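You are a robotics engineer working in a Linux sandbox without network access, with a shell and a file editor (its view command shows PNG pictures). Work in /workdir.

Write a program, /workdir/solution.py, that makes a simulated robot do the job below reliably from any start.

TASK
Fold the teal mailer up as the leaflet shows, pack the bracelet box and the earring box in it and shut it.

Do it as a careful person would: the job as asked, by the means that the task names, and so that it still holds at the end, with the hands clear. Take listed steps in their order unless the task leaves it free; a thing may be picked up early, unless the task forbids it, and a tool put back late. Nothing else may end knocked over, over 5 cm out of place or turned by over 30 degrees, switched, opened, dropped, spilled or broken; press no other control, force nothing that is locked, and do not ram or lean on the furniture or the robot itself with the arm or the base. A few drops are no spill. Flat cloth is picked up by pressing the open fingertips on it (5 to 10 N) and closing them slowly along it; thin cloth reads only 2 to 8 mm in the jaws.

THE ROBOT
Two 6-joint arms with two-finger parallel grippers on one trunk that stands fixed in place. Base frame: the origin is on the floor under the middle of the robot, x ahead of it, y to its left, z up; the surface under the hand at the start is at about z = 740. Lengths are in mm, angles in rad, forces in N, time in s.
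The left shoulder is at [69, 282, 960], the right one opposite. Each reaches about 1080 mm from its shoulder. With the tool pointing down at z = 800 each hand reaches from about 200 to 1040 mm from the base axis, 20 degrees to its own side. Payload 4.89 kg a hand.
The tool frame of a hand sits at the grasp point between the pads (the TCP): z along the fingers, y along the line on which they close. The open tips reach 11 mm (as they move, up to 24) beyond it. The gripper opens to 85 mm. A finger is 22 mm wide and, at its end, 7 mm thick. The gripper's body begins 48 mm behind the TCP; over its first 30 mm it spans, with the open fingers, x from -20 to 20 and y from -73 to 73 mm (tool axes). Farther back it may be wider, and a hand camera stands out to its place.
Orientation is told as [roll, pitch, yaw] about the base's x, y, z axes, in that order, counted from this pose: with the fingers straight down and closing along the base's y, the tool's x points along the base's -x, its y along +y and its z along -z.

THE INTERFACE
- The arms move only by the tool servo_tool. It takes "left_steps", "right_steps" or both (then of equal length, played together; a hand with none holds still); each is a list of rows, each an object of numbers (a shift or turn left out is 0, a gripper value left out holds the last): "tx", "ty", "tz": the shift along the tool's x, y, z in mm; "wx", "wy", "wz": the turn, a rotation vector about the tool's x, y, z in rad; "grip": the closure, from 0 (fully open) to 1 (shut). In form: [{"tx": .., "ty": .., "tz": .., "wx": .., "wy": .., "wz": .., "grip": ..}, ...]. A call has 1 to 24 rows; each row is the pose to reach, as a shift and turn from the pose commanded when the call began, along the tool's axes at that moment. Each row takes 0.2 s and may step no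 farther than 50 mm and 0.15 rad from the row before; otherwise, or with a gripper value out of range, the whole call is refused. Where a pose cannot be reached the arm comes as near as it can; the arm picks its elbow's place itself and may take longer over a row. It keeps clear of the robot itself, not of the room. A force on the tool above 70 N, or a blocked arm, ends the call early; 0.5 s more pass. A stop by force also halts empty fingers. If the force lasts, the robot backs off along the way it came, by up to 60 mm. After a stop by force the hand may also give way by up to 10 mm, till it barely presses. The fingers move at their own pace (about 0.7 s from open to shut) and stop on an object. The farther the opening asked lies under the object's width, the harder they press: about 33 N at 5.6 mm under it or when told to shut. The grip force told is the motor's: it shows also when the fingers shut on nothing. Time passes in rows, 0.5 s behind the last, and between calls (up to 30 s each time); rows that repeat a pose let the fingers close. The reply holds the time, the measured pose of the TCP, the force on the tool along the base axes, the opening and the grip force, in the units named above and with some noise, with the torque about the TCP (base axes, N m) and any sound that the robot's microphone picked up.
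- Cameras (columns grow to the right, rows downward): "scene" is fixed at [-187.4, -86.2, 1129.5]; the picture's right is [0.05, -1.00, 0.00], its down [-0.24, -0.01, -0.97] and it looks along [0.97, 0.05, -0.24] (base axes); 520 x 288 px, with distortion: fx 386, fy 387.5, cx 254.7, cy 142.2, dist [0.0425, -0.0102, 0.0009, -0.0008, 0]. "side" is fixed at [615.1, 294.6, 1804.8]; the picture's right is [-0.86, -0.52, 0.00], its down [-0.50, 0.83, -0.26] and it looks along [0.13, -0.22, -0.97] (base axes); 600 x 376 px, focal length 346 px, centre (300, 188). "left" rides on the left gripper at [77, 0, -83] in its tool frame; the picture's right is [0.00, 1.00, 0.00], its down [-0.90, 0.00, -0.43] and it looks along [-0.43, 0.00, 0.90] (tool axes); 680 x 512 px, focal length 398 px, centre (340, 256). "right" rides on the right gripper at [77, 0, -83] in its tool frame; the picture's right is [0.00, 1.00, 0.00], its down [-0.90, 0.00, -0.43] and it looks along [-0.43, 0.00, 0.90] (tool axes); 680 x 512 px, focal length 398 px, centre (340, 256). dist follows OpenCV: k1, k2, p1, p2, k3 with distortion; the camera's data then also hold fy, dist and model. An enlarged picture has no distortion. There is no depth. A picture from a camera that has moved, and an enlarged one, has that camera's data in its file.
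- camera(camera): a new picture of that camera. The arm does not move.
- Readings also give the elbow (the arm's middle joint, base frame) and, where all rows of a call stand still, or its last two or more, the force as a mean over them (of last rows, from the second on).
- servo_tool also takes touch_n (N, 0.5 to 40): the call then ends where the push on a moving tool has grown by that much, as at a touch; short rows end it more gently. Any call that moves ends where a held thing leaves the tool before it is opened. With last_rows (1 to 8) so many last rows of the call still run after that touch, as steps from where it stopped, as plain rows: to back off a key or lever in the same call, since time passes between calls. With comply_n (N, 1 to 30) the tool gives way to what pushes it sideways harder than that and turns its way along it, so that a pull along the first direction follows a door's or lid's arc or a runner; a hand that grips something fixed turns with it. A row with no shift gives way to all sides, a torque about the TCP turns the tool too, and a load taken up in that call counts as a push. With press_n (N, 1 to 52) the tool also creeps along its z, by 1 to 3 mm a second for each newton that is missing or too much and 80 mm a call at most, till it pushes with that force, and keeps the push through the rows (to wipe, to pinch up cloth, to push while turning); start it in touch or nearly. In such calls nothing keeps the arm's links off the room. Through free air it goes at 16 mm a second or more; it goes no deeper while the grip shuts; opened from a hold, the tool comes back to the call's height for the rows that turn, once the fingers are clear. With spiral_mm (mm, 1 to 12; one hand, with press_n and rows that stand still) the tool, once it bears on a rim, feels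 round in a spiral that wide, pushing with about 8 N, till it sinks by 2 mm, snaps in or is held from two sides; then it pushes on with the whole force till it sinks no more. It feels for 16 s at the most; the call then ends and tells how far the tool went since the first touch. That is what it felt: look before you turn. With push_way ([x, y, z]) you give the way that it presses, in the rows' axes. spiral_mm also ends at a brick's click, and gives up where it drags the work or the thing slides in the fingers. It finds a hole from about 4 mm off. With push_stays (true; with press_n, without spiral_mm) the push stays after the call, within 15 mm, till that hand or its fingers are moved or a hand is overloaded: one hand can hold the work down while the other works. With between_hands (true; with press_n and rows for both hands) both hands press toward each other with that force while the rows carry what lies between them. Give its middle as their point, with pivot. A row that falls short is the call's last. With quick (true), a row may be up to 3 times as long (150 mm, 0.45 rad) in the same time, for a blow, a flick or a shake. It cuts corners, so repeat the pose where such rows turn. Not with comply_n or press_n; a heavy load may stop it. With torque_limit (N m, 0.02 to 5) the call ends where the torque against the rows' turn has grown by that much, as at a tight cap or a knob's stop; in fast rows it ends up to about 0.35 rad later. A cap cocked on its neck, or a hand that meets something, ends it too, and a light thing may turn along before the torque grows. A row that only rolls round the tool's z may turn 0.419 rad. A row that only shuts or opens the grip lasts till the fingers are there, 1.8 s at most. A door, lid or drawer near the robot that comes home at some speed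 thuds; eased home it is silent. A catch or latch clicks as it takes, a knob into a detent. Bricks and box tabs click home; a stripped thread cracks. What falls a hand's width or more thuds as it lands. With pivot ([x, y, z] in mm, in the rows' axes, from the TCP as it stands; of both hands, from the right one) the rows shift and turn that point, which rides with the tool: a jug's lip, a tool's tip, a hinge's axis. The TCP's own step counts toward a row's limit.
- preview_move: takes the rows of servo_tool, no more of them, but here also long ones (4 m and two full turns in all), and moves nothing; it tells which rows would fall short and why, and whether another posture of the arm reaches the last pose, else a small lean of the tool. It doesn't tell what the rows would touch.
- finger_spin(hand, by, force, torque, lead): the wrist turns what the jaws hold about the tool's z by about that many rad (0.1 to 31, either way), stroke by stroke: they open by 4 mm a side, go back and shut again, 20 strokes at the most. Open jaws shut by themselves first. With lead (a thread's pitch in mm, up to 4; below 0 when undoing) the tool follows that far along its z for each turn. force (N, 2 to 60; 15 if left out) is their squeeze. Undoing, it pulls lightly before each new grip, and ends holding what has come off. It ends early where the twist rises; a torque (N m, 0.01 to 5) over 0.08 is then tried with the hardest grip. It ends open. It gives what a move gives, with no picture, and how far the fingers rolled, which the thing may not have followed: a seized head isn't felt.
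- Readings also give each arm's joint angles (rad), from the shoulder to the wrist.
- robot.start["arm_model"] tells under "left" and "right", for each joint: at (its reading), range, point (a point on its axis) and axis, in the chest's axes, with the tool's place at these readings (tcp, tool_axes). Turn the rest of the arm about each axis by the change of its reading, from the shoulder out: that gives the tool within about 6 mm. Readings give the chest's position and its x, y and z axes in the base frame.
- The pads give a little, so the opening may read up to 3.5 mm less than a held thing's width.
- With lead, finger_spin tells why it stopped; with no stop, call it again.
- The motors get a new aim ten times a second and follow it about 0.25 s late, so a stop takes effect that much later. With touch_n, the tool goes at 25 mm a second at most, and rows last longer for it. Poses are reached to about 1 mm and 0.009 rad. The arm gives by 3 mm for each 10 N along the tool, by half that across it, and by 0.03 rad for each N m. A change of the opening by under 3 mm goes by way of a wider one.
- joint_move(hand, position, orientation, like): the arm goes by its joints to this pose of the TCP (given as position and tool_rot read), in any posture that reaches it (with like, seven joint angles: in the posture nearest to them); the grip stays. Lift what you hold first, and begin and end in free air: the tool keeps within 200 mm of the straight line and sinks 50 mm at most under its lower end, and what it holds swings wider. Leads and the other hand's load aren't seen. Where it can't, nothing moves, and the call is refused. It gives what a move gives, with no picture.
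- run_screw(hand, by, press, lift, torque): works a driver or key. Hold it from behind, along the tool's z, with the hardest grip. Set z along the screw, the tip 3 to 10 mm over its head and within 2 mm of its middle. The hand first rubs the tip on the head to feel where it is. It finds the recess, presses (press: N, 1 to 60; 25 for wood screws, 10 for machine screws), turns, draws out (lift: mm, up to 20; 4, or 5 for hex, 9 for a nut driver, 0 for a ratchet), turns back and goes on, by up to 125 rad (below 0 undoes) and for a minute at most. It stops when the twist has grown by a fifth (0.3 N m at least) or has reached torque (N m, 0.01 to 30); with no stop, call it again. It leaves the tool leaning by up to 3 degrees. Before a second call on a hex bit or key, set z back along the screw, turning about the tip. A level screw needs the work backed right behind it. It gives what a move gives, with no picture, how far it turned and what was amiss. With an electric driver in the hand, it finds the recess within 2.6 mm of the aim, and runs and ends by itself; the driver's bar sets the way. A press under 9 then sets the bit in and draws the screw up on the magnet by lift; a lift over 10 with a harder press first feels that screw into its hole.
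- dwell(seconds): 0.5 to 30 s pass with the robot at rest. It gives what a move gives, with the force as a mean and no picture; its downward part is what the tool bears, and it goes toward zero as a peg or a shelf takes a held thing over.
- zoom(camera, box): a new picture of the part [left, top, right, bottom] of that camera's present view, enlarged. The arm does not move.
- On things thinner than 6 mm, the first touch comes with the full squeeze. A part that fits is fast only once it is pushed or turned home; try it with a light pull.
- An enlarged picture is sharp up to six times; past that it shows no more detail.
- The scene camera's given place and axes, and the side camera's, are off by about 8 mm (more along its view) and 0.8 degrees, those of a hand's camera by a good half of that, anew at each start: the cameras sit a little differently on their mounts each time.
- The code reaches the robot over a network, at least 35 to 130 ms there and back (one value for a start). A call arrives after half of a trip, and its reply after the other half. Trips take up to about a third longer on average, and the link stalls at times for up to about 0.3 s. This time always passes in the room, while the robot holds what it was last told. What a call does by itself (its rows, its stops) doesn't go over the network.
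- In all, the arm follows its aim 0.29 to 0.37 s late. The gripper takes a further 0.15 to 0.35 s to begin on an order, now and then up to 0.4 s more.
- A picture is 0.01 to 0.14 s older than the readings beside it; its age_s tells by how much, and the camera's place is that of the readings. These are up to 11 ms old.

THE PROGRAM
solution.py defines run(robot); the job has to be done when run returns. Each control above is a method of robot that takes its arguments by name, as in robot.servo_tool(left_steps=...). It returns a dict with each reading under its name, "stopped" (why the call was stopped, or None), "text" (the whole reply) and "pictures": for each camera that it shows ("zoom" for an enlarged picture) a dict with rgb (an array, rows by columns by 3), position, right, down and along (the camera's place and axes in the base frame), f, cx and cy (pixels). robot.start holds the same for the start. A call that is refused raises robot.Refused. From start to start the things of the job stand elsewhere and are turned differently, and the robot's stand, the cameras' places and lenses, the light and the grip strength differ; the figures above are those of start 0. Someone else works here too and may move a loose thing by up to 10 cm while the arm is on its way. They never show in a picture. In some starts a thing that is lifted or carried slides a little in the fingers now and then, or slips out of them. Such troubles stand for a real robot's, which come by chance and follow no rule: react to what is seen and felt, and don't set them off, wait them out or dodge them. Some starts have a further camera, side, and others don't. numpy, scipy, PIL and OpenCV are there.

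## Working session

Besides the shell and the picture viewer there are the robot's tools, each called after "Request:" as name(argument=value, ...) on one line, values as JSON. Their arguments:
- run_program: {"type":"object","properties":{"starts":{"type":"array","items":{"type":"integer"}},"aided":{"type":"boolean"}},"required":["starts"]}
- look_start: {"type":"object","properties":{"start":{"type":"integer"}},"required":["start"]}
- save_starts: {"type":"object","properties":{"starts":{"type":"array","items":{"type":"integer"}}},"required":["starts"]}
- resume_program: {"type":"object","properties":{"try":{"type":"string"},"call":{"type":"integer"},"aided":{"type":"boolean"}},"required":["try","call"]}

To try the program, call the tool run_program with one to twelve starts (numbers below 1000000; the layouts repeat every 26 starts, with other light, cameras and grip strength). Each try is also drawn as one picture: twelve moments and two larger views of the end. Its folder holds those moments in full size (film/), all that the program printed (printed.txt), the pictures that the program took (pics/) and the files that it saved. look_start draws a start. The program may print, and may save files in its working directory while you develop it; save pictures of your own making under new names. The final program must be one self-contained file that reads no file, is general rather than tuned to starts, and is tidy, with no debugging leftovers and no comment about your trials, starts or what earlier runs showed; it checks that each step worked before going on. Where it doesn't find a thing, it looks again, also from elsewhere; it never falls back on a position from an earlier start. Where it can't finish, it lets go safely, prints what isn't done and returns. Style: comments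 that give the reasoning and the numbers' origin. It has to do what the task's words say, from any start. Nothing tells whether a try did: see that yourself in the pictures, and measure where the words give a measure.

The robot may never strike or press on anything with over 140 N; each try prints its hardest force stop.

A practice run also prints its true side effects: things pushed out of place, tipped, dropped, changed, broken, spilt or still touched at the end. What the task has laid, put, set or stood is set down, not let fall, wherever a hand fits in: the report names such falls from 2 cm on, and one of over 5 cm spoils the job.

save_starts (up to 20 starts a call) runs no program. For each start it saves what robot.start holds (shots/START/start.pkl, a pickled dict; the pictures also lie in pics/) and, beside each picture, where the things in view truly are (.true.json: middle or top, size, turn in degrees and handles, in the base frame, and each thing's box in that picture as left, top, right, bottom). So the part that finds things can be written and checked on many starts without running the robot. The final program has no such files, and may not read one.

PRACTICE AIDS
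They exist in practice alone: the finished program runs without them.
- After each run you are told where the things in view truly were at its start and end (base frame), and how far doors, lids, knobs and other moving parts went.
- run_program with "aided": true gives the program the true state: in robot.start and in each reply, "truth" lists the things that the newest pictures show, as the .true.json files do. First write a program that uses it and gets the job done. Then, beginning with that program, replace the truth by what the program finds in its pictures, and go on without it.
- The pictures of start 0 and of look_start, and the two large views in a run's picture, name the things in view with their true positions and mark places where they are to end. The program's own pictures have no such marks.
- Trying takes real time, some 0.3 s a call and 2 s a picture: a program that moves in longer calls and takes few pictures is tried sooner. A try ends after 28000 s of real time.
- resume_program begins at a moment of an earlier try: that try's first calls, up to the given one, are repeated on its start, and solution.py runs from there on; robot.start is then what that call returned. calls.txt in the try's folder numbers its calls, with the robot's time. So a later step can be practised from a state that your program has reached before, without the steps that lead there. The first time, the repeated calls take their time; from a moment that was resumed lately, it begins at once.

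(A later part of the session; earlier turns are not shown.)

```bash
cd /workdir && cat src/e_fold.py
```

```text
# ----------------------------------------------------------------------------
# Folding. A crease keeps only about 0.58 of its bend beyond the first 12
# degrees, and some 8 degrees more when it is held for a few seconds. So a flap
# that has to stand at a right angle by itself is first bent nearly double.
# The blank weighs 0.5 N and a crease takes up to 4 N, so one hand always holds
# the card down while the other bends it.
# ----------------------------------------------------------------------------
CREASE_N = 4
HOLD_N, EDGE_N = 45, 16     # card slides on the desk at a third of the hold
OUTWARD = {'left': -180, 'right': 0}        # camera bearings that face away from the box
ROLL=((104, 85, 30, 0), (92, 84, 25, 0), (92, 84, 25, 32), (80, 76, 20, 32), (72, 62, 15, 32),(70, 48, 8, 32), (69, 31, 0, 32),(69,16,0,32))
CLEAR = 95                  # fingertips at this height pass over the walls
VANTAGE = {hand: spot((125 * s, -65, 180), (14 * s, -14), 45 * s - 90) for hand, s in SIDE.items()}


def on_back(panel, point, angles, lean=(0, 0), camera=-90):
    """The spot that touches the outside of a panel at a point of the flat blank."""
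    T = fold(angles)[panel]
    return touching(apply(T, (*point, 0)), -T[:3, 2], lean, camera)


class Worker:
    """Moves the hands in the mailer's frame."""

    def __init__(self, hands, eyes):
        self.hands, self.eyes = hands, eyes

    def go(self, hand, *path, **options):
        return self.hands.go(self.eyes.mailer, {hand: path}, **options)

    def loaded(self, hand, s, push):
        return self.hands.loaded(self.eyes.mailer, hand, s, push)

    def here(self, hand):
        return self.hands.spot(hand, self.eyes.mailer)

    def felt(self, hand):
        return self.eyes.mailer[:3, :3].T @ self.hands.force(hand)

    def over(self, hand, goal, height=CLEAR):
        """A path up to a height, across, and down to the goal."""
        here = self.here(hand)
        return [at_height(here, max(height, here[2])), at_height(goal, max(height, goal[2])), goal]

    def look(self):
        """From above the front corners, the cameras see the foot of two walls each."""
        for _ in range(4):
            paths = {h: self.over(h, VANTAGE[h], max(CLEAR, self.here(h)[2])) for h in HANDS}
            self.hands.go(self.eyes.mailer, paths, rest=1)
            off = self.eyes.look()
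            if off < 30:
                return
            if np.isinf(off):
                self.eyes.find_again()
        raise Failed('the mailer was not recognised from close by')

    def press(self, hand, point, lean=None, camera=None, height=CLEAR, brace=(0, 0), top=CARD):
        """Pins the card to the desk. brace is the direction in which the hand leans against
        a push that is to come."""
        lean = (22 * SIDE[hand], 0) if lean is None else lean
        camera = OUTWARD[hand] if camera is None else camera
        down = touching(np.r_[point, top - 1], Z, lean, camera)
        push = np.r_[np.multiply(brace, EDGE_N / 2), -HOLD_N]
        self.go(hand, *self.over(hand, moved(down, 6 * Z), height),
                (down, 6), (self.loaded(hand, down, -0.7 * HOLD_N * Z), 7))
        for _ in range(3):
            missing = push + self.felt(hand)
            if np.linalg.norm(missing) < 4:
                return
            self.go(hand, self.loaded(hand, self.here(hand), 0.9 * missing), rest=1)

    def hold(self, hand, point, **how):
        """Pins the card, and makes sure that it was not moved since the last look."""
        for _ in range(3):
            self.press(hand, point, **how)
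            if self.eyes.look([OTHER[hand]]) < 6:
                return
            self.look()
        raise Failed('the mailer would not lie still')

    def hold_wall(self, hand):
        self.hold(hand, (SIDE[hand] * 102, -10), top=RIM - 4.5)


class Folder(Worker):
    def until_folded(self, creases, step, *arguments):
        for _ in range(3):
            felt_right = step(*arguments) is not False
            self.look()
            if all([self.eyes.stands(crease) for crease in creases]) and felt_right:
                return
        raise Failed(f'the {" and ".join(creases) or "tuck flap"} would not stay folded')

    def fold_up(self):
        """The steps in the leaflet's order."""
        self.look()
        self.until_folded(['front wall'], self.front_wall)
        self.until_folded(['back wall'], self.back_wall)
        for hand in HANDS:
            self.until_folded([f'{hand} front ear', f'{hand} back ear'], self.ears, hand)
        for hand in HANDS:
            self.until_folded([f'{hand} outer wall'], self.side, hand)

    def shut_lid(self):
        for hand in HANDS:
            self.until_folded([f'{hand} lid wing'], self.wing, hand)
        self.until_folded([], self.tuck, 'right')
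        self.until_folded(['lid'], self.shut, 'right')

    def lift_edge(self, hand, crease, outward, length, camera):
        """Lifts a flap that lies flat: the side of the fingertips is pushed against its
        cut edge, toward the crease, and takes it up by friction. Let go at 42 degrees, it
        stays at about 20. The result is a path on which a finger then raises it to 65."""
        def edge(a, force):
            along = outward * cos(a) + Z * sin(a)
            p = crease + length * along + (MID * sin(a) + PAD_WIDE / 2) * outward
            lift = CREASE_N * (Z * cos(a) - outward * sin(a)) * (a > 0)
            return self.loaded(hand, spot(p, camera=camera), lift - force * along)

        beside = moved(edge(0, 0), 4 * outward)
        for _ in range(4):
            self.go(hand, (beside, SLOW))
            # The hand may stand 2 mm higher than it was told, and the edge is only 3 high.
            down = -max(0, self.hands.tip(hand, self.eyes.mailer)[2] - 0.3) * Z
            self.go(hand, *[moved(edge(0, force), down) for force in (0, 0.8 * EDGE_N)], pace=4, rest=1)
            for _ in range(4):
                missing = EDGE_N - self.felt(hand) @ outward
                if missing < 3:
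                    break
                self.go(hand, self.loaded(hand, self.here(hand), -missing * outward), rest=1)
            off = (self.here(hand) - edge(0, EDGE_N))[:3]
            self.go(hand, *[moved(edge(a, EDGE_N), off) for a in steps(0, 42, 6)], pace=EASY)
            lifted = self.felt(hand) @ outward > CREASE_N / 2
            self.go(hand, at_height(beside, 0.6 * length), pace=EASY)
            if lifted:
                return [crease + outward * length * r + z * Z
                        for r, z in ((1.05, 3), (0.93, 3), (0.76, 26), (0.42, 40))]
        raise Failed('a flap would not come up from the desk')

    def crush(self, hand, push, way):
        """Bends a long wall on from where its ears meet the side panels, and lets it set."""
        for force in (14, 22, 28, 34, 38):
            self.go(hand, (self.loaded(hand, self.here(hand), force * unit(way) + self.felt(hand)), 5), rest=1)
            if self.hands.tip(hand, self.eyes.mailer)[2] < push(152)[2]:
                break
        self.go(hand, self.here(hand), rest=14)

    def front_wall(self):
        x = 35
        ready = spot((x, FRONT_Y - 17, 10))
        self.hold('left', (-40, 32), brace=(0, -1))
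        self.go('right', *self.over('right', ready, 30))
        rise = self.lift_edge('right', np.array([x, -HALF_Y, 0]), -Y, 62.5, -90)
        self.go('right', *[spot(p - PAD_WIDE / 2 * Y) for p in rise], pace=12)

        def push(a):
            lean = np.interp(a, (80, 135), (0, 12))
            return on_back('front wall', (x, -HALF_Y - 48), {'front wall': a}, (lean, -lean))

        self.go('right', *[push(a) for a in steps(75, 140, 13)], pace=EASY)
        self.crush('right', push, (0, 0.3, -1))
        self.go('right', *[push(a) for a in steps(160, 70, 15)], pace=EASY)
        self.eyes.expect({'front wall': 86, 'left front ear': -18, 'right front ear': -18})

    def back_wall(self):
        x = 25
        ready = spot((x, END_Y + 17, 10))
        self.hold('left', (-35, 200), lean=(-22, -25), camera=-150, brace=(0, 1), height=120)
        self.go('right', spot((130, 60, 140)), spot((90, 300, 60)), ready)
        rise = self.lift_edge('right', np.array([x, TUCK_Y, 0]), Y, END_Y - TUCK_Y, -90)
        around = [spot(p - 35 * Y, camera=0, opening=70) for p in rise]
        self.go('right', at_height(around[0], 50), *[(s, 12) for s in around])
        self.go('right', (spot((x, TUCK_Y, 28), camera=0), 6), rest=1)
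        self.press('left', (-150, 0))

        def carry(a):
            r = TUCK_Y - HALF_Y
            return spot((x, HALF_Y + r * cos(a), 28 + r * sin(a)), camera=0)

        def push(a):
            return on_back('back wall', (-30, HALF_Y + 48), {'back wall': a}, (-25, 10), -180)

        self.go('right', *[carry(a) for a in steps(0, 138, 7)])
        self.go('left', *self.over('left', moved(push(136), 10 * Z), 125), (push(140), SLOW))
        self.crush('left', push, (0, -0.25, -1))
        self.press('left', (-150, 0), height=125)
        self.go('right', *[carry(a) for a in steps(138, 86, 9)])
        self.go('right', moved(carry(86), opening=40), moved(carry(86), 50 * Z, opening=40))
        self.eyes.expect({'back wall': 88, 'left back ear': -18, 'right back ear': -18, 'lid': -6, 'tuck flap': 0})

    def ears(self, hand):
        s, wall = SIDE[hand], 86
        self.hold(OTHER[hand], (-30 * s, -8))
        for end, e in (('front', -1), ('back', 1)):
            def push(a):
                angles = {f'{end} wall': wall, f'{hand} {end} ear': a}
                lean = (s * 45, e * np.interp(a, (-30, 60, 170), (14, 4, -14)))
                return on_back(f'{hand} {end} ear', (s * (EAR_X + 42), e * (HALF_Y + 15)),
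                               angles, lean)

            start = moved(push(-32), (0, e * 24, 0))
            self.go(hand, *self.over(hand, moved(start, (s * 55, 0, 0)), 30), start)
            self.go(hand, *[push(a) for a in steps(-32, 163, 14)], pace=EASY, rest=9)
            self.go(hand, *[push(a) for a in steps(163, 70, 24)], moved(push(70), (s * 60, 0, 0)))
            self.eyes.expect({f'{hand} {end} ear': 86})

    def square_walls(self, hand):
        """Folding the ears has pushed the long walls out by some 7 degrees, and friction in
        the creases keeps them there. Pushed in again, they stay nearly upright."""
        s = SIDE[hand]
        front = [spot((s * 60, y, 50), (s * 20, 0)) for y in (-105, -HALF_Y - 8, -90)]
        ear = [touching(np.array([s * 96, y, z]), Z, (0, -28), OUTWARD[hand])
               for y, z in ((44, 76), (45, 61), (30, 57), (26, 80))]
        self.go(hand, *self.over(hand, front[0]), (front[1], SLOW), (front[2], EASY), at_height(front[2], CLEAR),
                ear[0], *[(p, 5) for p in ear[1:]])
        self.eyes.expect({'front wall': 86, 'back wall': 88})

    def side(self, hand):
        self.hold(OTHER[hand], (-30 * SIDE[hand], -8), brace=(SIDE[hand], 0))
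        self.square_walls(hand)
        self.side_up(hand)
        self.roll_over(hand)

    def side_up(self, hand):
        s = SIDE[hand]
        ready = spot((s * (EDGE_X + 17), 0, 10), camera=OUTWARD[hand])
        self.go(hand, *self.over(hand, ready, 30))
        rise = self.lift_edge(hand, s * (INNER_X - 2) * X, s * X, EDGE_X - INNER_X + 2, OUTWARD[hand])
        self.go(hand, *[spot(p + PAD_WIDE / 2 * s * X, camera=OUTWARD[hand]) for p in rise], pace=12)

        def push(a, r):
            return touching(np.array([s * (HALF_X + MID + r * cos(a)), 0, r * sin(a)]),
                            unit((s, 0, -1)), (s * 45, 0))

        self.go(hand, (at_height(ready, 40), EASY), moved(push(6, 150), 15 * Z), push(6, 140))
        self.go(hand, *[push(a, r) for a, r in ((7.5, 104), (25, 107), (45, 111), (65, 114), (90, 116), (42, 112), (40, 83), (55, 84), (70, 86), (86, 87))],
                pace=EASY)

    def roll_over(self, hand):
        s = SIDE[hand]

        def astride(x, z, lean, opening):
            """(x, z) is the pad's corner of the fingertip that is farther in."""
            middle = np.array([s * (x + opening / 2 * cos(lean)), 0, z - opening / 2 * sin(lean)])
            return spot(middle, (s * lean, 0), -90, opening)

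        wall = HALF_X + MID
        self.go(hand, *[astride(*p) for p in ROLL], pace=SLOW)
        self.go(hand, astride(wall - 8, 14, 0, 6), rest=3)
        self.go(hand, (astride(wall - 8, 7, 0, 6), 4), rest=1)
        self.go(hand, moved(self.here(hand), opening=24), at_height(moved(self.here(hand), opening=24), CLEAR))
        self.eyes.expect({f'{hand} outer wall': 90, f'{hand} wall top': 84, f'{hand} inner wall': 96})

    def wing(self, hand):
        s = SIDE[hand]

        def push(a, lid):
            lean = (s * 55, np.interp(a, (0, 60, 170), (5, 0, -16)))
            return on_back(f'{hand} lid wing', (s * (WING_X + 38), LID_Y + 48),
                           {'back wall': 86, 'lid': lid, f'{hand} lid wing': a}, lean)

        self.hold_wall(OTHER[hand])
        start = push(0, -20)
        self.go(hand, spot((s * 190, 0, 110), (s * 40, 0)), moved(start, (s * 55, 0, 0)), start)
        self.go(hand, *[push(a, 9 * cos(a)) for a in steps(-12, 170, 14)], push(174, -13), pace=EASY, rest=12)
        self.go(hand, *[push(a, 0) for a in steps(174, 60, 23)], moved(push(60, 0), (s * 50, 0, 0)))
        self.eyes.expect({f'{hand} lid wing': 98})

    def tuck(self, hand):
        x, camera = 25 * SIDE[hand], OUTWARD[hand]

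        def pinch(lid, tuck, opening=0, d=30):
            T = fold({'back wall': 86, 'lid': lid, 'tuck flap': tuck})['tuck flap']
            return spot(apply(T, (x, TUCK_Y + d, MID)), (0, 4 - lid - tuck), camera, opening)

        self.hold_wall(OTHER[hand])
        self.go(hand, *self.over(hand, pinch(-3, 7, 70), 265))
        self.go(hand, pinch(-3, 7, 70, 43), pinch(-3, 7))
        self.go(hand, *[pinch(-42 * k, 7 + 93 * k) for k in steps(0, 1, 0.1)], rest=8)
        held = self.hands.width(hand) > CARD / 2
        self.go(hand, *[pinch(-42 + 25 * k, 100 - 45 * k) for k in steps(0, 1, 0.2)])
        self.go(hand, pinch(-17, 55, 30, 36), pinch(-17, 55, 30, 90), spot((5 * x, -40, 250), camera=camera))
        self.eyes.expect({'lid': -15, 'tuck flap': 55} if held else {})
        return bool(held)

    def shut(self, hand):
        x, opening = 5 * SIDE[hand], 50

        def guide(lid, tuck, lean, d=36):
            """The front finger's pad corner lies on the tuck, d from its crease."""
            T = fold({'back wall': 86, 'lid': lid, 'tuck flap': tuck})['tuck flap']
            R = tool_axes((0, -lean), 0)
            p = apply(T, (x, TUCK_Y + d, 0))
            back = np.array([0, cos(lean), sin(lean)])
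            p = p - T[:3, 2] * max(0, PAD_THICK * -back @ T[:3, 2])
            return spot(p + opening / 2 * back, (0, -lean), OUTWARD[hand], opening)

        self.hold_wall(OTHER[hand])
        start = guide(-30, 60, 0)
        self.go(hand, *self.over(hand, start, 270))
        for p in ((-10, 72, 0), (10, 80, 0), (30, 88, 5), (45, 100, 15), (58, 110, 22), (68, 108, 26), (77, 104, 30)):
            self.go(hand, guide(*p), pace=EASY)

        def press(lid, lean, opening, d=70):
            """The back finger's pad corner lies on the lid, d from its crease."""
            p = apply(fold({'back wall': 86, 'lid': lid})['lid'], (x, LID_Y + d, 0))
            return spot(p - opening / 2 * np.array([0, cos(lean), sin(lean)]), (0, -lean), OUTWARD[hand], opening)

        for p in ((80, 14, 62), (88, 3, 62), (98, -10, 62, 80)):
            self.go(hand, press(*p), pace=SLOW)
        self.go(hand, self.here(hand), rest=15)
        self.go(hand, moved(self.here(hand), 60 * Z))
        self.eyes.expect({'lid': 90, 'tuck flap': 90, 'left lid wing': 92, 'right lid wing': 92})
```

```bash
cd /workdir && cat src/c_vision.py src/d_seeing.py src/d_site.py
```

```text
# ----------------------------------------------------------------------------
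# Pictures. Colours are told by the ratios of their channels, which hardly
# change with the light.
# ----------------------------------------------------------------------------
CELL = 5.0                                  # mm to a cell of the desk's map
MAP_X, MAP_Y = np.arange(0, 1400, CELL), np.arange(-900, 1050, CELL)
MAP = np.stack(np.meshgrid(MAP_X, MAP_Y, [DESK], indexing='ij'), -1)[:, :, 0]


class View:
    def __init__(self, picture, hand=None, error=np.zeros(8)):
        self.hand, self.rgb = hand, np.ascontiguousarray(picture['rgb'], np.float32)
        u, _, v = np.linalg.svd(np.c_[picture['right'], picture['down'], picture['along']])
        self.nominal = pose(u @ v, picture['position'])
        self.focal = np.array([picture['f'], picture.get('fy', picture['f'])])
        self.centre = np.array([picture['cx'], picture['cy']]) - 0.5
        self.correct(error)

    def correct(self, error):
        """error: the camera's shift and turn on its mount, and the tilt of the whole hand."""
        turned, tilted = Rotation.from_rotvec(np.radians([error[3:6], [*error[6:], 0]])).as_matrix()
        self.pose = pose(tilted @ self.nominal[:3, :3] @ turned, apply(self.nominal, error[:3]))

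    def pixels(self, points):
        p = apply(inverse(self.pose), points)
        return self.centre + self.focal * p[..., :2] / np.maximum(p[..., 2:], 1e-3)

    def depth(self, points):
        return (points - self.pose[:3, 3]) @ self.pose[:3, 2]

    def shows(self, pixels, margin=2):
        return ((pixels > margin) & (pixels < np.array(self.rgb.shape[1::-1]) - 1 - margin)).all(-1)

    def at(self, pixels, image=None):
        """The colours at a 2-D array of pixels; black outside the picture."""
        return cv2.remap(self.rgb if image is None else image,
                         np.clip(pixels, -9, 9999).astype(np.float32), None, cv2.INTER_LINEAR)


def tints(rgb):
    """Green over red and blue over green, as logarithms, and the brightness."""
    r, g, b = np.moveaxis(np.log(rgb + 6), -1, 0)
    return g - r, b - g, rgb.max(-1)


def is_teal(rgb):
    green, blue, bright = tints(rgb)
    return (green > 0.22) & (blue < 0.3 * green) & (bright > 20)


def is_brown(rgb):
    green, blue, bright = tints(rgb)
    return (green < -0.08) & (blue < -0.1) & (green + blue < -0.35) & (bright > 60)


def rectangle(left, right, front, back):
    return np.array([(right, front, 0), (right, back, 0), (left, back, 0), (left, front, 0)], float)


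def drawn(outlines, T, grid):
    """1 in the cells of a map that lie within the outlines, when these are placed at T."""
    image, cell = np.zeros(grid.shape[:2], np.float32), grid[1, 0, 0] - grid[0, 0, 0]
    for outline in outlines:
        corners = (apply(T, outline) - grid[0, 0])[:, 1::-1] / cell
        cv2.fillPoly(image, [np.int32(corners * 16)], 1, shift=4)
    return image


def search(grid, layers, yaws):
    """Slides outlines over maps. Each layer is (map, outlines); the result is the pose at which
    the outlines cover the greatest sum of their maps, and that sum in mm2."""
    cell = grid[1, 0, 0] - grid[0, 0, 0]
    n = int(max(np.linalg.norm(o, axis=1).max() for _, outlines in layers for o in outlines) / cell) + 1
    near = np.stack(np.meshgrid(*[np.arange(-n, n + 1) * cell] * 2, [0], indexing='ij'), -1)[:, :, 0]
    best = (-np.inf,)
    for yaw in yaws:
        score = sum(cv2.filter2D(np.float32(values), -1, drawn(outlines, flat_pose(0, 0, yaw), near),
                                 borderType=cv2.BORDER_CONSTANT) for values, outlines in layers)
        i = np.unravel_index(score.argmax(), score.shape)
        best = max(best, (score[i], *grid[i][:2], yaw))
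    return flat_pose(*best[1:], DESK), best[0] * cell ** 2


def search_blank(views):
    """The flat blank's rough pose, and the part of it that was seen as teal."""
    grid = MAP[::2, ::2]
    seen = [view.at(view.pixels(grid)) for view in views]
    votes = sum(is_teal(rgb) * 1.0 - is_brown(rgb) for rgb in seen).clip(-1, 1)
    blank, area = search(grid, [(votes, BLANK)], range(0, 360, 4))
    return blank, area / sum(cv2.contourArea(np.float32(outline[:, :2])) for outline in BLANK)


def edge_points(outline, spacing):
    """Points along an outline that runs anticlockwise, and the outward direction at each."""
    points, outward = [], []
    for a, b in zip(outline, np.roll(outline, -1, 0)):
        count = max(1, int(np.linalg.norm(b - a) / spacing))
        points += [a + (b - a) * (k + 0.5) / count for k in range(count)]
        outward += [np.cross(unit(b - a), Z)] * count
    return np.array(points), np.array(outward)


EDGES = {name: edge_points(panel[3], 5) for name, panel in PANELS.items()}


def faces_toward(view, mailer, angles):
    """For each panel, the motion that takes its outline to the face that the camera sees."""
    faces = {}
    for name, T in fold(angles).items():
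        if name:
            T = mailer @ T
            faces[name] = shifted(T, MID * T[:3, 2] * np.sign(apply(inverse(T), view.pose[:3, 3])[2]))
    return faces


def silhouette(view, faces):
    mask = np.zeros(view.rgb.shape[:2], np.uint8)
    for name, T in faces.items():
        points = apply(T, np.r_[PANELS[name][3], EDGES[name][0]])
        points = points[view.depth(points) > 15]
        if len(points):
            cv2.fillConvexPoly(mask, cv2.convexHull(np.int32(view.pixels(points) * 8)), 1, shift=3)
    return mask


def match_outline(view, mailer, angles, reach):
    """Looks for the end of the teal within reach (mm) of the expected outline. For each point
    of the outline in view: its panel, its place, the direction across the line of sight in
    which it was searched, and how far out the edge was found (nan if not)."""
    faces = faces_toward(view, mailer, angles)
    names, points, normals = [], [], []
    for name, T in faces.items():
        p, outward = apply(T, EDGES[name][0]), EDGES[name][1] @ T[:3, :3].T
        sight = unit(p - view.pose[:3, 3])
        facing = sight @ T[:3, 2]
        normal = unit(np.cross(np.cross(T[:3, 2], outward), sight)) * np.sign(facing)[:, None]
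        keep = (np.abs(facing) > 0.2) & (view.depth(p) > 40) & view.shows(view.pixels(p), 8)
        names, points, normals = names + [name] * keep.sum(), points + [p[keep]], normals + [normal[keep]]
    names, points, normals = np.array(names), np.concatenate(points), np.concatenate(normals)
    if not len(names):
        return names, points, normals, np.zeros(0)
    pixel = view.depth(points) / view.focal[0]
    offsets = np.maximum(pixel, reach / 16)[:, None] * np.arange(-20, 21)
    lines = view.pixels(points[:, None] + offsets[..., None] * normals[:, None])
    covered = view.at(lines, silhouette(view, faces))
    rgb = view.at(lines)
    # The black grippers hide the outline in places; their edges do not count.
    teal, lit = is_teal(rgb), rgb.max(-1) > 65
    keep = covered[:, 16:18].all(1) & ~covered[:, 22:26].any(1) & (teal | lit)[:, [15, 25]].all(1)
    drop = -np.gradient(rgb[..., 1] - rgb[..., 0], axis=1).clip(None, 0)
    edge = np.roll(teal, 3, 1) & np.roll(lit & ~teal, -3, 1) & (np.abs(offsets) <= reach)
    best = (drop * edge * (1.3 - np.abs(offsets) / reach)).argmax(1)
    weight = drop ** 2 * (np.abs(np.arange(41) - best[:, None]) <= 2) + 1e-9
    found = np.where(edge.any(1), (weight * offsets).sum(1) / weight.sum(1), np.nan)
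    return names[keep], points[keep], normals[keep], found[keep]


def hangs_on(name, crease):
    return name is not None and (name == crease or hangs_on(PANELS[name][0], crease))


def fit_outline(views, mailer, angles, reaches, errors=None):
    """Fits the mailer's pose and its bent creases to the pictures, and the mounts of the hand
    cameras too if they are given. The last result is the part of the outline that fits."""
    creases, expected, angles = list(angles), np.array(list(angles.values()), float), dict(angles)
    first = 3 + len(creases)
    spread = np.r_[30, 30, 10, [10] * len(creases), [4, 4, 9, 0.5, 0.5, 0.5, 0.2, 0.2] * 2 * bool(errors)]
    total, degree = np.zeros(len(spread)), np.radians(1)
    for reach in reaches:
        rows, misses, noise, placed = [], [], [], fold(angles)
        for view in views:
            names, points, normals, found = match_outline(view, mailer, angles, reach)
            J = np.zeros((len(found), len(spread)))
            J[:, :2], J[:, 2] = normals[:, :2], degree * np.cross(points - mailer[:3, 3], normals)[:, 2]
            for k, crease in enumerate(creases):
                T, (_, point, axis, _) = mailer @ placed[crease], PANELS[crease]
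                moves = np.isin(names, [name for name in PANELS if hangs_on(name, crease)])
                J[:, 3 + k] = degree * moves * (np.cross(points - apply(T, point), normals) @ T[:3, :3] @ axis)
            if errors:
                k, R = first + 8 * HANDS.index(view.hand), view.pose[:3, :3]
                lever = degree * np.cross(points - view.pose[:3, 3], normals)
                J[:, k:k + 8] = -np.c_[normals @ R, lever @ R, lever[:, :2]]
            rows, misses = rows + [J], misses + [found]
        J, misses = np.concatenate(rows), np.concatenate(misses)
        J, miss, step = J[np.isfinite(misses)], misses[np.isfinite(misses)], 0 * total
        for scale in reach / np.array([1, 2, 4, 6]):
            # Points on one edge share their errors, so each counts as if it were 2 mm off.
            weighted = J.T / (1 + ((miss - J @ step) / scale) ** 2) ** 2 / max(2, reach / 2) ** 2
            step = np.linalg.solve(weighted @ J + np.diag(spread ** -2.0), weighted @ miss - total / spread ** 2)
        total += step
        mailer = flat_pose(*(mailer[:2, 3] + step[:2]), yaw_of(mailer) + step[2], DESK)
        angles = dict(zip(creases, expected + total[3:first]))
        if errors:
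            errors.update(zip(HANDS, total[first:].reshape(2, 8)))
            for view in views:
                view.correct(errors[view.hand])
    return mailer, angles, (np.abs(miss - J @ step) < 2).sum() / max(len(misses), 40)


def guesses(views, mailer, angles):
    """Where a mailer that has been pushed away may be: for each turn, the shift that puts
    the most of it on teal."""
    placed = fold(angles)
    points = np.concatenate([apply(placed[name], 0.85 * EDGES[name][0][::5] + 0.15 * panel[3].mean(0))
                             for name, panel in PANELS.items()])
    shifts = np.mgrid[-120:121:12, -120:121:12, :1].reshape(3, -1).T
    found = []
    for yaw in range(-45, 46, 9):
        turned = mailer @ flat_pose(0, 0, yaw)
        seen = [view.at(view.pixels(apply(turned, points) + shifts[:, None])) for view in views]
        score = sum(is_teal(rgb).sum(1) - 3 * is_brown(rgb).sum(1) for rgb in seen)
        found.append((score.max(), yaw, shifted(turned, shifts[score.argmax()])))
    return [T for *_, T in sorted(found)[-4:]]


def scan_crease(views, mailer, angles, crease):
    """The outline fit only finds a crease near its expected angle. This tries all angles, and
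    gives the one whose silhouette covers the most teal and the least else."""
    tried = np.r_[angles[crease], -30:71:10]
    _, _, _, outline = PANELS[crease]
    scores = -400.0 * (tried != angles[crease])     # in mm2; a flap that sticks out shows as 1500
    for view in views:
        votes = np.where(is_teal(view.rgb), 1.0, -1.0 * (view.rgb.max(-1) > 65))
        middle = apply(mailer @ fold(angles)[crease], outline.mean(0))
        pixel = np.linalg.norm(middle - view.pose[:3, 3]) / view.focal[0]
        for k, angle in enumerate(tried):
            covered = silhouette(view, faces_toward(view, mailer, {**angles, crease: angle}))
            scores[k] += votes[covered > 0].sum() * pixel ** 2
    return tried[scores.argmax()]


# ----------------------------------------------------------------------------
# Keeping track of the mailer.
# ----------------------------------------------------------------------------
SURVEY_HEIGHT = 345         # the fingertips pass over the leaflet, which is 265 tall
FINGERS = [(0.40, 0.56), (0.60, 0.56), (0.63, 0.73), (0.72, 0.75), (1, 1),
           (0, 1), (0.28, 0.75), (0.37, 0.73)]      # the shut fingers in a hand's picture


class Eyes:
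    def __init__(self, robot, hands):
        self.robot, self.hands = robot, hands
        self.errors = {hand: np.zeros(8) for hand in HANDS}
        self.mailer, self.angles, self.views = None, {}, []

    def view(self, hand):
        view = View(self.robot.camera(camera=hand)['pictures'][hand], hand, self.errors[hand])
        if self.hands.width(hand) < 2:
            cv2.fillPoly(view.rgb, [np.int32(np.multiply(FINGERS, view.rgb.shape[1::-1]))], 0)
        return view

    def hover(self, middle, height, bearing, lean):
        """Brings both hands high over a point of the desk; at bearing 0 they look ahead."""
        paths = {}
        for hand, arm in self.hands.arms.items():
            tip = middle + (-120, -200 * SIDE[hand], height)
            out = (tip - arm.base) * (1, 1, 0)
            tip += unit(out) * np.clip(np.linalg.norm(out), 450, 800) - out
            paths[hand] = [spot(tip, (-lean, 0), SIDE[hand] * bearing - 180)]
        self.hands.go(np.eye(4), paths, rest=1)

    def look_round(self, middle):
        """Each hand looks outward, ahead and inward."""
        views = []
        for bearing, lean in ((-60, 0), (10, 24), (110, 0)):
            self.hover(middle, SURVEY_HEIGHT, bearing, lean)
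            views += [self.view(hand) for hand in HANDS]
        return views

    def survey(self):
        """Finds the blank and the things round it. The blank's known outline also tells
        how the cameras really sit on the hands."""
        blank, teal = search_blank([View(p) for p in self.robot.start['pictures'].values()])
        self.hands.rise(DESK + SURVEY_HEIGHT)
        for elsewhere in (0, -300, 300, 0):
            middle = apply(blank, MIDDLE) if teal > 0.2 else np.array([650, elsewhere, DESK])
            views = self.look_round(middle)
            blank, teal = search_blank(views)
            if np.linalg.norm(apply(blank, MIDDLE) - middle) < 80:
                errors = dict(self.errors)
                blank, _, fits = fit_outline(views, blank, {}, (30, 20, 10, 5, 3, 3), errors)
                if fits > 0.8:
                    break
        else:
            raise Failed('the flat mailer was not found')
        self.mailer, self.errors = blank, errors
        for elsewhere in ((150, 200, 0), (-100, -200, 0)):
            try:
                return Site(views, blank)
            except Failed:
                views += self.look_round(middle + elsewhere)
        return Site(views, blank)

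    def expect(self, angles):
        self.angles.update(angles)

    def look(self, hands=HANDS):
        """Measures the mailer anew. The result is how far its floor's corners have moved,
        or infinity if it was not recognised."""
        self.views, before = [self.view(hand) for hand in hands], self.mailer
        fits = [fit_outline(self.views, before, self.angles, (16, 10, 6, 4, 3))]
        if fits[0][2] < 0.65:
            others = guesses(self.views, before, self.angles) if self.angles else [search_blank(self.views)[0]]
            fits += [fit_outline(self.views, T, self.angles, (30, 20, 16, 10, 6, 4, 3)) for T in others]
        mailer, angles, self.fits = max(fits, key=lambda fit: fit[2])
        if self.fits < 0.4:
            return np.inf
        self.mailer, self.angles = mailer, angles
        return np.linalg.norm(apply(mailer, BLANK[0]) - apply(before, BLANK[0]), axis=1).max()

    def find_again(self):
        for height, bearing in ((290, 45), (SURVEY_HEIGHT, 0), (SURVEY_HEIGHT, 90)):
            self.hands.rise(DESK + height)
            self.hover(apply(self.mailer, MIDDLE), height, bearing, 0)
            if np.isfinite(self.look()):
                return
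        raise Failed('the mailer was lost from sight')

    def stands(self, crease):
        """Whether the last pictures show this crease folded, whatever was expected."""
        self.angles[crease] = scan_crease(self.views, self.mailer, self.angles, crease)
        return self.angles[crease] > 70


# ----------------------------------------------------------------------------
# The work place: the desk's front edge and what stands on the desk.
# ----------------------------------------------------------------------------
TRAY_FLOOR, TRAY_X, TRAY_Y = 4.0, 62.5, 107.5
LEAFLET_X, LEAFLET_TALL, LEAFLET_SLOPE = 210.0, 305.0, 60.0
RIM_POINTS = np.concatenate([edge_points(outline, 20)[0] for outline in BLANK] + BLANK)
MIDDLE = np.array([0, 55.0, 0])             # the blank sweeps least when it turns about here


class Site:
    def __init__(self, views, blank):
        layers, weights = [], []
        for view in views:
            clear = ndimage.binary_closing(view.rgb.any(-1), iterations=2) * 1.0
            pixels = view.pixels(MAP)
            layers.append(view.at(pixels, cv2.blur(view.rgb, (3, 3))))
            weights.append(ndimage.distance_transform_edt(view.at(pixels, clear) > 0.99))
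        # The pictures differ in brightness, so each fades out toward its border.
        self.seen = sum(weights) > 0
        self.rgb = sum(w[..., None] * rgb for w, rgb in zip(weights, layers)) / (sum(weights)[..., None] + 1e-6)
        self.middle = apply(blank, MIDDLE)
        self.covered = ndimage.binary_dilation(drawn(BLANK, blank, MAP), iterations=2)
        self.inward, self.edge = self.find_edge(blank)
        self.on_desk = self.seen & ~self.covered & (self.inside(MAP) > 10)
        self.leaflet = self.find_leaflet()
        self.tray = self.find_tray()
        green, blue, _ = tints(self.rgb)
        things = ndimage.binary_opening(self.on_desk & (blue > 0) & (green < 0), iterations=2) * 1.0
        things += drawn([rectangle(-TRAY_X, TRAY_X, -TRAY_Y, TRAY_Y)], self.tray, MAP)
        things += drawn([rectangle(-LEAFLET_X, LEAFLET_X, 0, 200)], self.leaflet, MAP)
        self.free = CELL * (ndimage.distance_transform_edt(things == 0) - ndimage.distance_transform_edt(things))

    def inside(self, points):
        """How far points lie inside the desk's front edge."""
        return points @ self.inward - self.edge

    def room(self, points):
        """How far points lie from the things on the desk."""
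        cells = (points - MAP[0, 0])[..., :2] / CELL
        return ndimage.map_coordinates(self.free, np.moveaxis(cells, -1, 0), order=1, mode='nearest')

    def off_leaflet(self, balls):
        """The gap between an arm's balls and the sloping leaflet."""
        p = apply(inverse(self.leaflet @ pose(turn(X, LEAFLET_SLOPE))), balls)
        nearest = p.clip((-LEAFLET_X, 0, 0), (LEAFLET_X, LEAFLET_TALL, 0))
        return (np.linalg.norm(p - nearest, axis=-1) - Arm.RADII).min(-1)

    def find_edge(self, blank):
        """The longest straight step from dark floor to bright wood on the robot's side of the blank."""
        green, blue, _ = tints(self.rgb)
        wooden = ndimage.binary_erosion((green + blue < -0.25) & (self.rgb[..., 0] > 50), iterations=2)
        level = np.where(wooden, np.log(self.rgb[..., 0] + 6), np.nan)
        corners, best = apply(blank, RIM_POINTS), (0,)
        for bearing in np.arange(-80, 80, 0.5):
            inward = turn(Z, bearing) @ X
            depths = (corners @ inward).min() + np.arange(-300, 60, CELL)
            lines = (self.middle + (depths - self.middle @ inward)[:, None, None] * inward
                     + np.arange(-400, 400, 10)[:, None] * np.cross(Z, inward))
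            cells = np.moveaxis((lines - MAP[0, 0])[..., :2] / CELL, -1, 0)
            values = ndimage.map_coordinates(level, cells, order=1, cval=np.nan)
            score = np.nan_to_num(values[2:] - values[:-2]).clip(-0.2, 0.2).mean(1) / 0.2
            best = max(best, (score.max(), bearing, depths[1 + score.argmax()]))
        if best[0] < 0.35:
            raise Failed("the desk's edge was not found")
        return turn(Z, best[1]) @ X, best[2]

    def find_leaflet(self):
        """The middle of the leaflet's foot: white with teal drawings, and wood before it."""
        green, blue, _ = tints(self.rgb)
        wood = self.on_desk & (green + blue < -0.25)
        paper = self.on_desk * (0.5 + 1.5 * is_teal(self.rgb) - 4.5 * wood - 2.0 * (blue > 0.15))
        facing = np.degrees(np.arctan2(self.inward[1], self.inward[0])) - 90
        leaflet, area = search(MAP, [(paper, [rectangle(-LEAFLET_X, LEAFLET_X, 0, 80)]),
                                     (2.0 * wood, [rectangle(-LEAFLET_X - 40, LEAFLET_X + 40, -30, 80)])],
                               facing + np.arange(-45, 46, 3))
        if area < 30000:                    # about half of what it scores in full view
            raise Failed('the leaflet was not found')
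        return leaflet

    def find_tray(self):
        """The tray's rim is much darker than the wood round it."""
        level = np.log(self.rgb[..., 0] + 6)
        wood = ndimage.percentile_filter(level[::4, ::4], 75, 13).repeat(4, 0).repeat(4, 1)
        darker = wood[:len(MAP_X), :len(MAP_Y)] - level
        dark = self.on_desk * np.where(tints(self.rgb)[0] < -0.1, ((darker - 0.35) / 0.25).clip(-1, 1), -1)

        def grown(by):
            return [rectangle(-TRAY_X - by, TRAY_X + by, -TRAY_Y - by, TRAY_Y + by)]

        tray, area = search(MAP, [(-dark, grown(20)), (2 * dark, grown(0)), (-dark, grown(-30))], range(0, 180, 4))
        if area < 7000:                     # a third of its rim
            raise Failed('the tray was not found')
        return tray
```

```bash
cd /workdir && cat src/f_place.py src/g_pack.py
```

```text
# ----------------------------------------------------------------------------
# Laying the blank where both arms can work on it, with its lid away from the
# robot. Pressed fingertips slip on the card, so it is caged instead: one hand
# stands in a notch of its outline and the other in a notch opposite.
# ----------------------------------------------------------------------------
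# The outermost spots of the folding: where both arms get to these, they get to all.
OUTERMOST = {hand: [spot((s * 245, 0, 5), camera=OUTWARD[hand]), spot((s * 265, 0, 15), (s * 45, 0)),
                    spot((s * 160, 98, 14), (s * 45, 14)), spot((s * 160, -98, 14), (s * 45, -14)),
                    spot((s * 180, 100, 102), (s * 55, 5)), spot((s * 50, 60, 115), (s * 55, -16)),
                    spot((s * 85, 0, 60)), VANTAGE[hand]] for hand, s in SIDE.items()}
OUTERMOST['left'] += [spot((-35, 200, 120), (-22, -25), -150)]
OUTERMOST['right'] += [spot((25, END_Y + 17, 10)), spot((25, 75, 270), camera=0),
                       spot((5, 150, 270), camera=0), spot((25, 125, 170), (0, -55), 0)]
# Where shut fingertips fit into the notches on the right, and the way out of each.
NOTCHES = {'front': ((162.9, -69.7), (1, -1)), 'back': ((162.9, 69.7), (1, 1)),
           'lid': ((119.5, 128.9), (2.6, 0.8))}
CAGES = [((s, a), (-s, b)) for s in (-1, 1) for a, b in (
    ('front', 'back'), ('back', 'front'), ('front', 'lid'), ('lid', 'front'), ('lid', 'lid'))]
ENOUGH = 35                 # mm of margin beyond which more is no better


def in_notch(side, end, camera, play):
    point, outward = np.multiply(NOTCHES[end], (side, 1))
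    return spot(np.r_[point + play * outward, 0], camera=camera)


def level_poses(middles, yaws):
    """The poses of a blank whose MIDDLE lies at these places."""
    return np.array([flat_pose(*p[:2], yaw, DESK) @ pose(p=-MIDDLE) for p, yaw in zip(middles, yaws)])


def spread_out(poses, points):
    return np.asarray(points, float) @ poses[:, :3, :3].transpose(0, 2, 1) + poses[:, None, :3, 3]


def shortfall(margins):
    """A cost that grows steeply as margins get small."""
    return (np.clip(1 - np.array(margins) / ENOUGH, 0, None) ** 3).sum(0)


class Placer(Worker):
    def __init__(self, hands, eyes, site):
        super().__init__(hands, eyes)
        self.site = site

    def margins(self, poses):
        """The room to spare, in mm, for folding the blank at each pose."""
        site = self.site
        margins = [site.inside(spread_out(poses, np.r_[BLANK[0], [(-160, 0, 0)]])).min(1) - 5,
                   site.room(spread_out(poses, RIM_POINTS)).min(1) + 5]
        for hand, arm in self.hands.arms.items():
            tools = poses[:, None] @ np.array([tool_pose(s) for s in OUTERMOST[hand]])
            margins += [arm.margin(tools).min(1) + 10, site.off_leaflet(arm.balls(tools)).min(1),
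                        site.room(spread_out(poses, [s[:3] for s in OUTERMOST[hand] if s[2] < 30])).min(1) - 15]
        return np.array(margins)

    def work_place(self):
        middle, yaw = apply(self.eyes.mailer, MIDDLE), -90
        for pitch in (40, 8):
            grid = np.mgrid[-6:7, -6:7, -4:5].reshape(3, -1).T * pitch
            middles, yaws = middle + grid, yaw + grid[:, 2] / 5
            margins = self.margins(level_poses(middles, yaws))
            way = np.linalg.norm((middles - apply(self.eyes.mailer, MIDDLE))[:, :2], axis=1)
            best = np.argmin(shortfall(margins) + (way / 1000) ** 2 + ((yaws + 90) / 80) ** 2)
            middle, yaw = middles[best], yaws[best]
        if margins[:, best].min() < 0:
            raise Failed('there is no room on the desk where both arms reach the mailer')
        return middle, yaw

    def route(self, middle, yaw):
        """Poses on a bowed line to the work place, which keep the blank off the other things."""
        start, first = apply(self.eyes.mailer, MIDDLE), yaw_of(self.eyes.mailer)
        part, routes = np.linspace(0, 1, 61), []
        for bow in np.mgrid[-120:121:20, -120:121:20, :1].reshape(3, -1).T:
            middles = start + np.outer(part, middle - start) + np.outer(sin(180 * part), bow)
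            poses = level_poses(middles, first + wrap(yaw - first) * sin(90 * part) ** 2)
            margins = [self.site.room(spread_out(poses, RIM_POINTS)).min(1) * 2,
                       self.site.inside(spread_out(poses, BLANK[0])).min(1) - 20]
            routes.append((shortfall(margins).mean() + bow @ bow / 500 ** 2, poses))
        return min(routes, key=lambda route: route[0])[1]

    def best_cage(self, route):
        """The notches for the two hands that get farthest along a route, and how far."""
        ranked = []
        for notches in CAGES:
            cage = {hand: (*notch, 180 * round((40 * SIDE[hand] - 180 - yaw_of(route[0])
                                                - wrap(yaw_of(route[-1]) - yaw_of(route[0])) / 3) / 180))
                    for hand, notch in zip(HANDS, notches)}
            tools = {hand: route @ tool_pose(in_notch(*cage[hand], 7)) for hand in HANDS}
            uncrossed = tools['left'][:, 1, 3] - tools['right'][:, 1, 3] + 80
            margins = [self.hands.apart(tools) - 40, uncrossed]
            for hand, arm in self.hands.arms.items():
                margins += [arm.margin(tools[hand]) - 18, self.site.inside(tools[hand][:, :3, 3]) - 10,
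                            self.site.room(tools[hand][:, :3, 3]) - 12,
                            self.site.off_leaflet(arm.balls(tools[hand])) - 10]
            least = np.minimum.accumulate(np.min(margins, 0))
            count = (least > 0).sum()
            ranked.append(((count, -sum(end == 'lid' for _, end in notches), least[count - 1]), cage))
        (count, *_), cage = max(ranked, key=lambda entry: entry[0])
        if count < 4:
            raise Failed('the hands cannot get at the mailer to turn it')
        return cage, count

    def stand(self, cage, poses, play, height=-2.5, **options):
        paths = {hand: [carried(T, at_height(in_notch(*cage[hand], play), height)) for T in poses]
                 for hand in HANDS}
        self.hands.go(np.eye(4), paths, **options)

    def place(self):
        middle, yaw = self.work_place()
        wanted = min(ENOUGH, self.margins(level_poses([middle], [yaw])).min()) - 12
        for _ in range(8):
            blank = self.eyes.mailer
            if self.margins(blank[None]).min() > wanted and abs(wrap(yaw_of(blank) - yaw)) < 5:
                return
            route = self.route(middle, yaw)
            cage, count = self.best_cage(route)
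            self.stand(cage, [blank], 7, 110, rest=1)
            if self.eyes.look() < 10:
                self.stand(cage, [self.eyes.mailer], 7, 8)
                self.stand(cage, [self.eyes.mailer], 7, pace=4)
                self.stand(cage, [self.eyes.mailer], 1, pace=3)
                self.stand(cage, route[:count], 1)
                self.eyes.mailer = route[count - 1]
                self.stand(cage, [self.eyes.mailer], 6, pace=3)
                self.stand(cage, [self.eyes.mailer], 6, 60)
            self.eyes.hover(apply(self.eyes.mailer, MIDDLE), 250, 45, 0)
            if np.isinf(self.eyes.look()):
                self.eyes.find_again()
        raise Failed('the mailer could not be laid where both arms reach it')


# ----------------------------------------------------------------------------
# Packing, with the hand on the tray's side. The two boxes do not fit end to end
# between the lid's wings, so the long one lies at the back and the small one
# before it.
# ----------------------------------------------------------------------------
ITEMS = {'bracelet box': (55.0, 21.0), 'earring box': (25.0, 25.0)}     # half lengths
ITEM_TALL = 19.0
PLACES = {'bracelet box': flat_pose(0, -3, 180, CARD), 'earring box': flat_pose(0, -19, -90, CARD)}


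def item_colour(name, rgb):
    """Where a map has the item's colour, and a level that drops at the edge of its top."""
    green, blue, bright = tints(rgb)
    if name == 'earring box':
        return (green < -0.55) & (blue - green > 0.5) & (bright > 30), rgb[..., 0] - rgb[..., 1]
    # Cream differs too little from wood for a fixed rule, so it is held against the wood.
    dullest, brown = rgb.min(-1), (green + blue < -0.3) & (bright > 45)
    if not brown.any():
        return brown, dullest
    return ((dullest > 1.15 * np.percentile(dullest[brown], 60))
            & (green + blue > np.median((green + blue)[brown]) + 0.15) & (green < 0.15) & (blue < 0.1)), dullest


def find_item(view, name, near, reach, ground):
    """The pose of an item within reach of a point, or None. ground gives its height at a point."""
    a, b = ITEMS[name]

    def grown(by):
        return [rectangle(-a - by, a + by, -b - by, b + by)]

    def top_map(point, half, cell):
        line = np.arange(-half, half + 1, cell)
        grid = np.stack(np.meshgrid(line + point[0], line + point[1], [ground(point) + ITEM_TALL],
                                    indexing='ij'), -1)[:, :, 0]
        return (grid, *item_colour(name, view.at(view.pixels(grid))))

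    grid, coloured, _ = top_map(near, reach + a + 20, 3)
    item, area = search(grid, [(2.0 * coloured, grown(0)), (-1.0 * coloured, grown(15))], range(0, 180, 6))
    if area < 0.4 * 4 * a * b:
        return None
    grid, coloured, level = top_map(item[:3, 3], a + 25, 1)
    level = np.maximum(level, 0.5 * np.median(level[drawn(grown(0), item, grid) > 0]))
    level -= level.min()
    item, _ = search(grid, [(-level, grown(2.5)), (2.1 * level, grown(-0.5)), (-1.1 * level, grown(-3.5))],
                     yaw_of(item) + np.arange(-9, 10, 1.5))
    if coloured[drawn(grown(-2), item, grid) > 0].mean() < 0.75:
        return None
    return flat_pose(*item[:2, 3], yaw_of(item), ground(item[:3, 3]))


def grip(name, lean=0, across=0, skew=0, back=0):
    """A spot round an item, in its frame. For more reach the wrist may lean along the item
    and a little across it, and the hand may stand askew and toward the item's near end."""
    opening = min(FULL_OPEN, 2 * ITEMS[name][1] + 20 + 0.7 * abs(skew))
    height = 4.5 + PAD_WIDE / 2 * abs(sin(lean)) + (opening / 2 - 4) * abs(sin(across))
    return carried(flat_pose(-back, 0, skew), spot((0, 0, height), (-lean, across), 0, opening))


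GRIPS = sorted(((lean, across, skew, back) for lean in (0, 10, -10, 20, -20, 30, 40, 48, 55)
                for across in (0, 5, -5, 10, -10) for skew in (0, 10, -10, 20, -20) for back in (0, 12, 30, 46)),
               key=lambda g: np.abs(g) @ (1, 3, 1.5, 0.6))
LIFT = 28                   # a carried item just clears the other one
GATE = np.array([-235.0, -25, 0])           # from here, a hand gets past the standing lid


class Packer(Worker):
    HAND = 'left'

    def __init__(self, hands, eyes, site):
        super().__init__(hands, eyes)
        self.site, self.arm = site, hands.arms[self.HAND]

    def local(self, item):
        return inverse(self.eyes.mailer) @ item

    def in_mailer(self, point):
        return (np.abs(apply(inverse(self.eyes.mailer), point)[:2]) < (HALF_X, HALF_Y)).all()

    def ground(self, point):
        on_tray = (np.abs(apply(inverse(self.site.tray), point)[:2]) < (TRAY_X + 10, TRAY_Y + 10)).all()
        return DESK + (CARD if self.in_mailer(point) else TRAY_FLOOR if on_tray else 0)

    def margin(self, *spots):
        """How well spots are within reach, and clear of the leaflet, the desk and the lid."""
        T = self.eyes.mailer @ np.array([tool_pose(s) for s in spots])
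        balls = self.arm.balls(T)
        p = apply(inverse(self.eyes.mailer), balls)
        off_lid = np.linalg.norm(p - p.clip((-140, 60, 0), (140, 75, 240)), axis=-1) - Arm.RADII
        return min(self.arm.margin(T).min(), self.site.off_leaflet(balls).min(), off_lid.min(),
                   (p[..., 2] - Arm.RADII)[:, 2:].min())

    def travel(self, goal, height):
        """Takes the empty hand to a spot; between the mailer and the desk it goes by the gate."""
        here, path = self.here(self.HAND), []
        if max(here[1], goal[1]) > 120 > min(here[1], goal[1]):
            path = [at_height(here, max(here[2], CLEAR if here[1] < 120 else 0)),
                    spot(GATE + height * Z, camera=goal[5], opening=goal[6])]
        self.go(self.HAND, *path, goal, rest=1)

    def find(self, name, near):
        """Looks for an item round a point, then farther about."""
        for aside in ((0, 0), (-60, 130), (-160, 0), (0, 260), (-260, 200)):
            point = near + (*aside, 0)
            out = (point - self.arm.base) * (1, 1, 0)
            lean = np.clip((np.linalg.norm(out) - 850) / 8, 0, 30)
            ray = flat_pose(*point[:2], np.degrees(np.arctan2(out[1], out[0])), DESK)
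            post = carried(self.local(ray), spot((-30 - 4.5 * lean, 0, 170), (-lean, 0), 180, FULL_OPEN))
            if post[0] > -190 and post[1] < 200:
                post = spot((min(post[0], -70), min(post[1], -40), 170), camera=-150, opening=FULL_OPEN)
            if self.margin(post) > 0:
                self.travel(post, 170)
                item = find_item(self.eyes.view(self.HAND), name, point, 200, self.ground)
                if item is not None:
                    return item
        raise Failed(f'the {name} was not found')

    def choose_grip(self, name, item, ways=GRIPS):
        """The plainest grip that the arm can take: the item's pose turned to suit it, and the grip."""
        a, b = ITEMS[name]
        turns = [item @ flat_pose(0, 0, yaw) for yaw in range(0, 360, 90 if a == b else 180)]
        turns.sort(key=lambda T: abs(wrap(yaw_of(self.local(T)) - yaw_of(PLACES[name]))))
        for needed in (15, 5):
            for way in ways:
                for turned in turns if way[3] < a - 8 else ():
                    s = carried(self.local(turned), grip(name, *way))
                    if self.margin(s, moved(s, LIFT * Z)) > needed:
                        return turned, way
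        return None, None

    def pick(self, name, item):
        """Grips an item. The result is its pose and the grip, or None if it was not there."""
        hand = self.HAND
        for _ in range(3):
            item, way = self.choose_grip(name, item)
            if way is None:
                raise Failed(f'the {name} is out of reach')
            s = carried(self.local(item), grip(name, *way))
            above = moved(s, 30 * Z - 40 * tool_pose(s)[:3, 2])
            self.travel(above, 130)
            seen = find_item(self.eyes.view(hand), name, item[:3, 3], 110, self.ground)
            if seen is None:
                return None
            period = 90 if name == 'earring box' else 180
            off = inverse(item) @ seen
            item = item @ flat_pose(*off[:2, 3], wrap(yaw_of(off), period), off[2, 3])
            if np.linalg.norm(off[:2, 3]) < 8 and abs(wrap(yaw_of(off), period)) < 8:
                break
        s = carried(self.local(item), grip(name, *way))
        self.go(hand, moved(s, 22 * Z), (s, 6), rest=1)
        width = 2 * ITEMS[name][1]
        if np.linalg.norm(self.felt(hand)) < 10:
            # The tips reach farther as they close, so the hand is set for the item's width.
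            self.go(hand, moved(s, opening=width - 7), rest=3)
            if abs(self.hands.width(hand) - width) < 5:
                return item @ flat_pose(-way[3], 0, way[2]) @ flat_pose(way[3], 0, 0), way
        self.go(hand, s, above)
        return None

    def carry(self, item, path):
        """Takes the held item along (pose, pace); the hand stops where it slips out."""
        hand, last = self.HAND, self.local(item)
        held, spots = carried(inverse(last), self.here(hand)), []
        for T, pace in path:
            spots.append((carried(T, held), pace))
        self.go(hand, *spots, carrying=True, rest=1)

    def stage(self, name, item, way):
        """The nearest free place on the desk where the item can be gripped from straight above."""
        shifts = np.mgrid[-400:401:25, -400:401:25, :1].reshape(3, -1).T
        for shift in sorted(shifts, key=np.linalg.norm):
            T = flat_pose(*(item[:3, 3] + shift)[:2], yaw_of(item), DESK)
            if (min(self.site.room(T[None, :3, 3])[0], self.site.inside(T[:3, 3])) > 85
                    and self.local(T)[0, 3] < GATE[0] + 20
                    and self.margin(carried(self.local(T), grip(name, *way[:2], 0, way[3]))) > 25
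                    and self.choose_grip(name, shifted(T, 20 * X), GRIPS[:1])[1]):
                return self.local(T)
        raise Failed(f'there is no free place to change the grip on the {name}')

    def put(self, name):
        """Brings an item to its place in the mailer, wherever it lies or falls on the way."""
        hand, near, place = self.HAND, self.site.tray[:3, 3], PLACES[name]
        for _ in range(9):
            item = self.find(name, near)
            off = inverse(place) @ self.local(item)
            near = item[:3, 3]
            if (abs(self.local(item)[1, 3] - place[1, 3]) < 8 and abs(self.local(item)[0, 3]) < 72 - ITEMS[name][0]
                    and abs(wrap(yaw_of(off), 90)) < 12):
                return
            picked = self.pick(name, item)
            if picked is None:
                continue
            item, way = picked
            start = self.local(item)
            path = [(shifted(start, LIFT * Z), SLOW)]
            if any(way):
                goal = self.stage(name, item, way)
                path += [(shifted(goal, (LIFT + TRAY_FLOOR) * Z), 25)]
            elif self.in_mailer(near):
                goal = place
                path += [(shifted(goal, LIFT * Z), SLOW)]
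            else:
                goal, gate = place, pose(place[:3, :3], GATE)
                path += [(shifted(gate, (LIFT + TRAY_FLOOR) * Z), 30), (shifted(gate, (RIM + 14) * Z), 30),
                         (pose(place[:3, :3], (0, GATE[1], RIM + 14)), 30),
                         (shifted(goal, (RIM + 5) * Z), 14), (shifted(goal, 22 * Z), 14)]
            self.carry(item, path + [(shifted(goal, -0.5 * Z), 6)])
            here = self.here(hand)
            near = apply(self.eyes.mailer, here[:3])
            opened = moved(here, opening=here[6] + 16)
            self.go(hand, opened, opened, (at_height(opened, max(here[2], CLEAR)), EASY))
        raise Failed(f'the {name} could not be put in the mailer')

    def push_back(self):
        """The open gripper is too wide to set the bracelet box down by the wall, so it is slid there."""
        def behind(y, z):
            return spot((0, y, z), opening=64)

        self.go(self.HAND, *self.over(self.HAND, behind(-42, 30)), (behind(-42, 9), SLOW), (behind(1, 9), 6), rest=1)
        self.go(self.HAND, (behind(-10, 9), SLOW), behind(-10, CLEAR))

    def pack(self):
        self.hold_wall(OTHER[self.HAND])
        self.put('bracelet box')
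        self.push_back()
        self.put('earring box')
        self.look()
```

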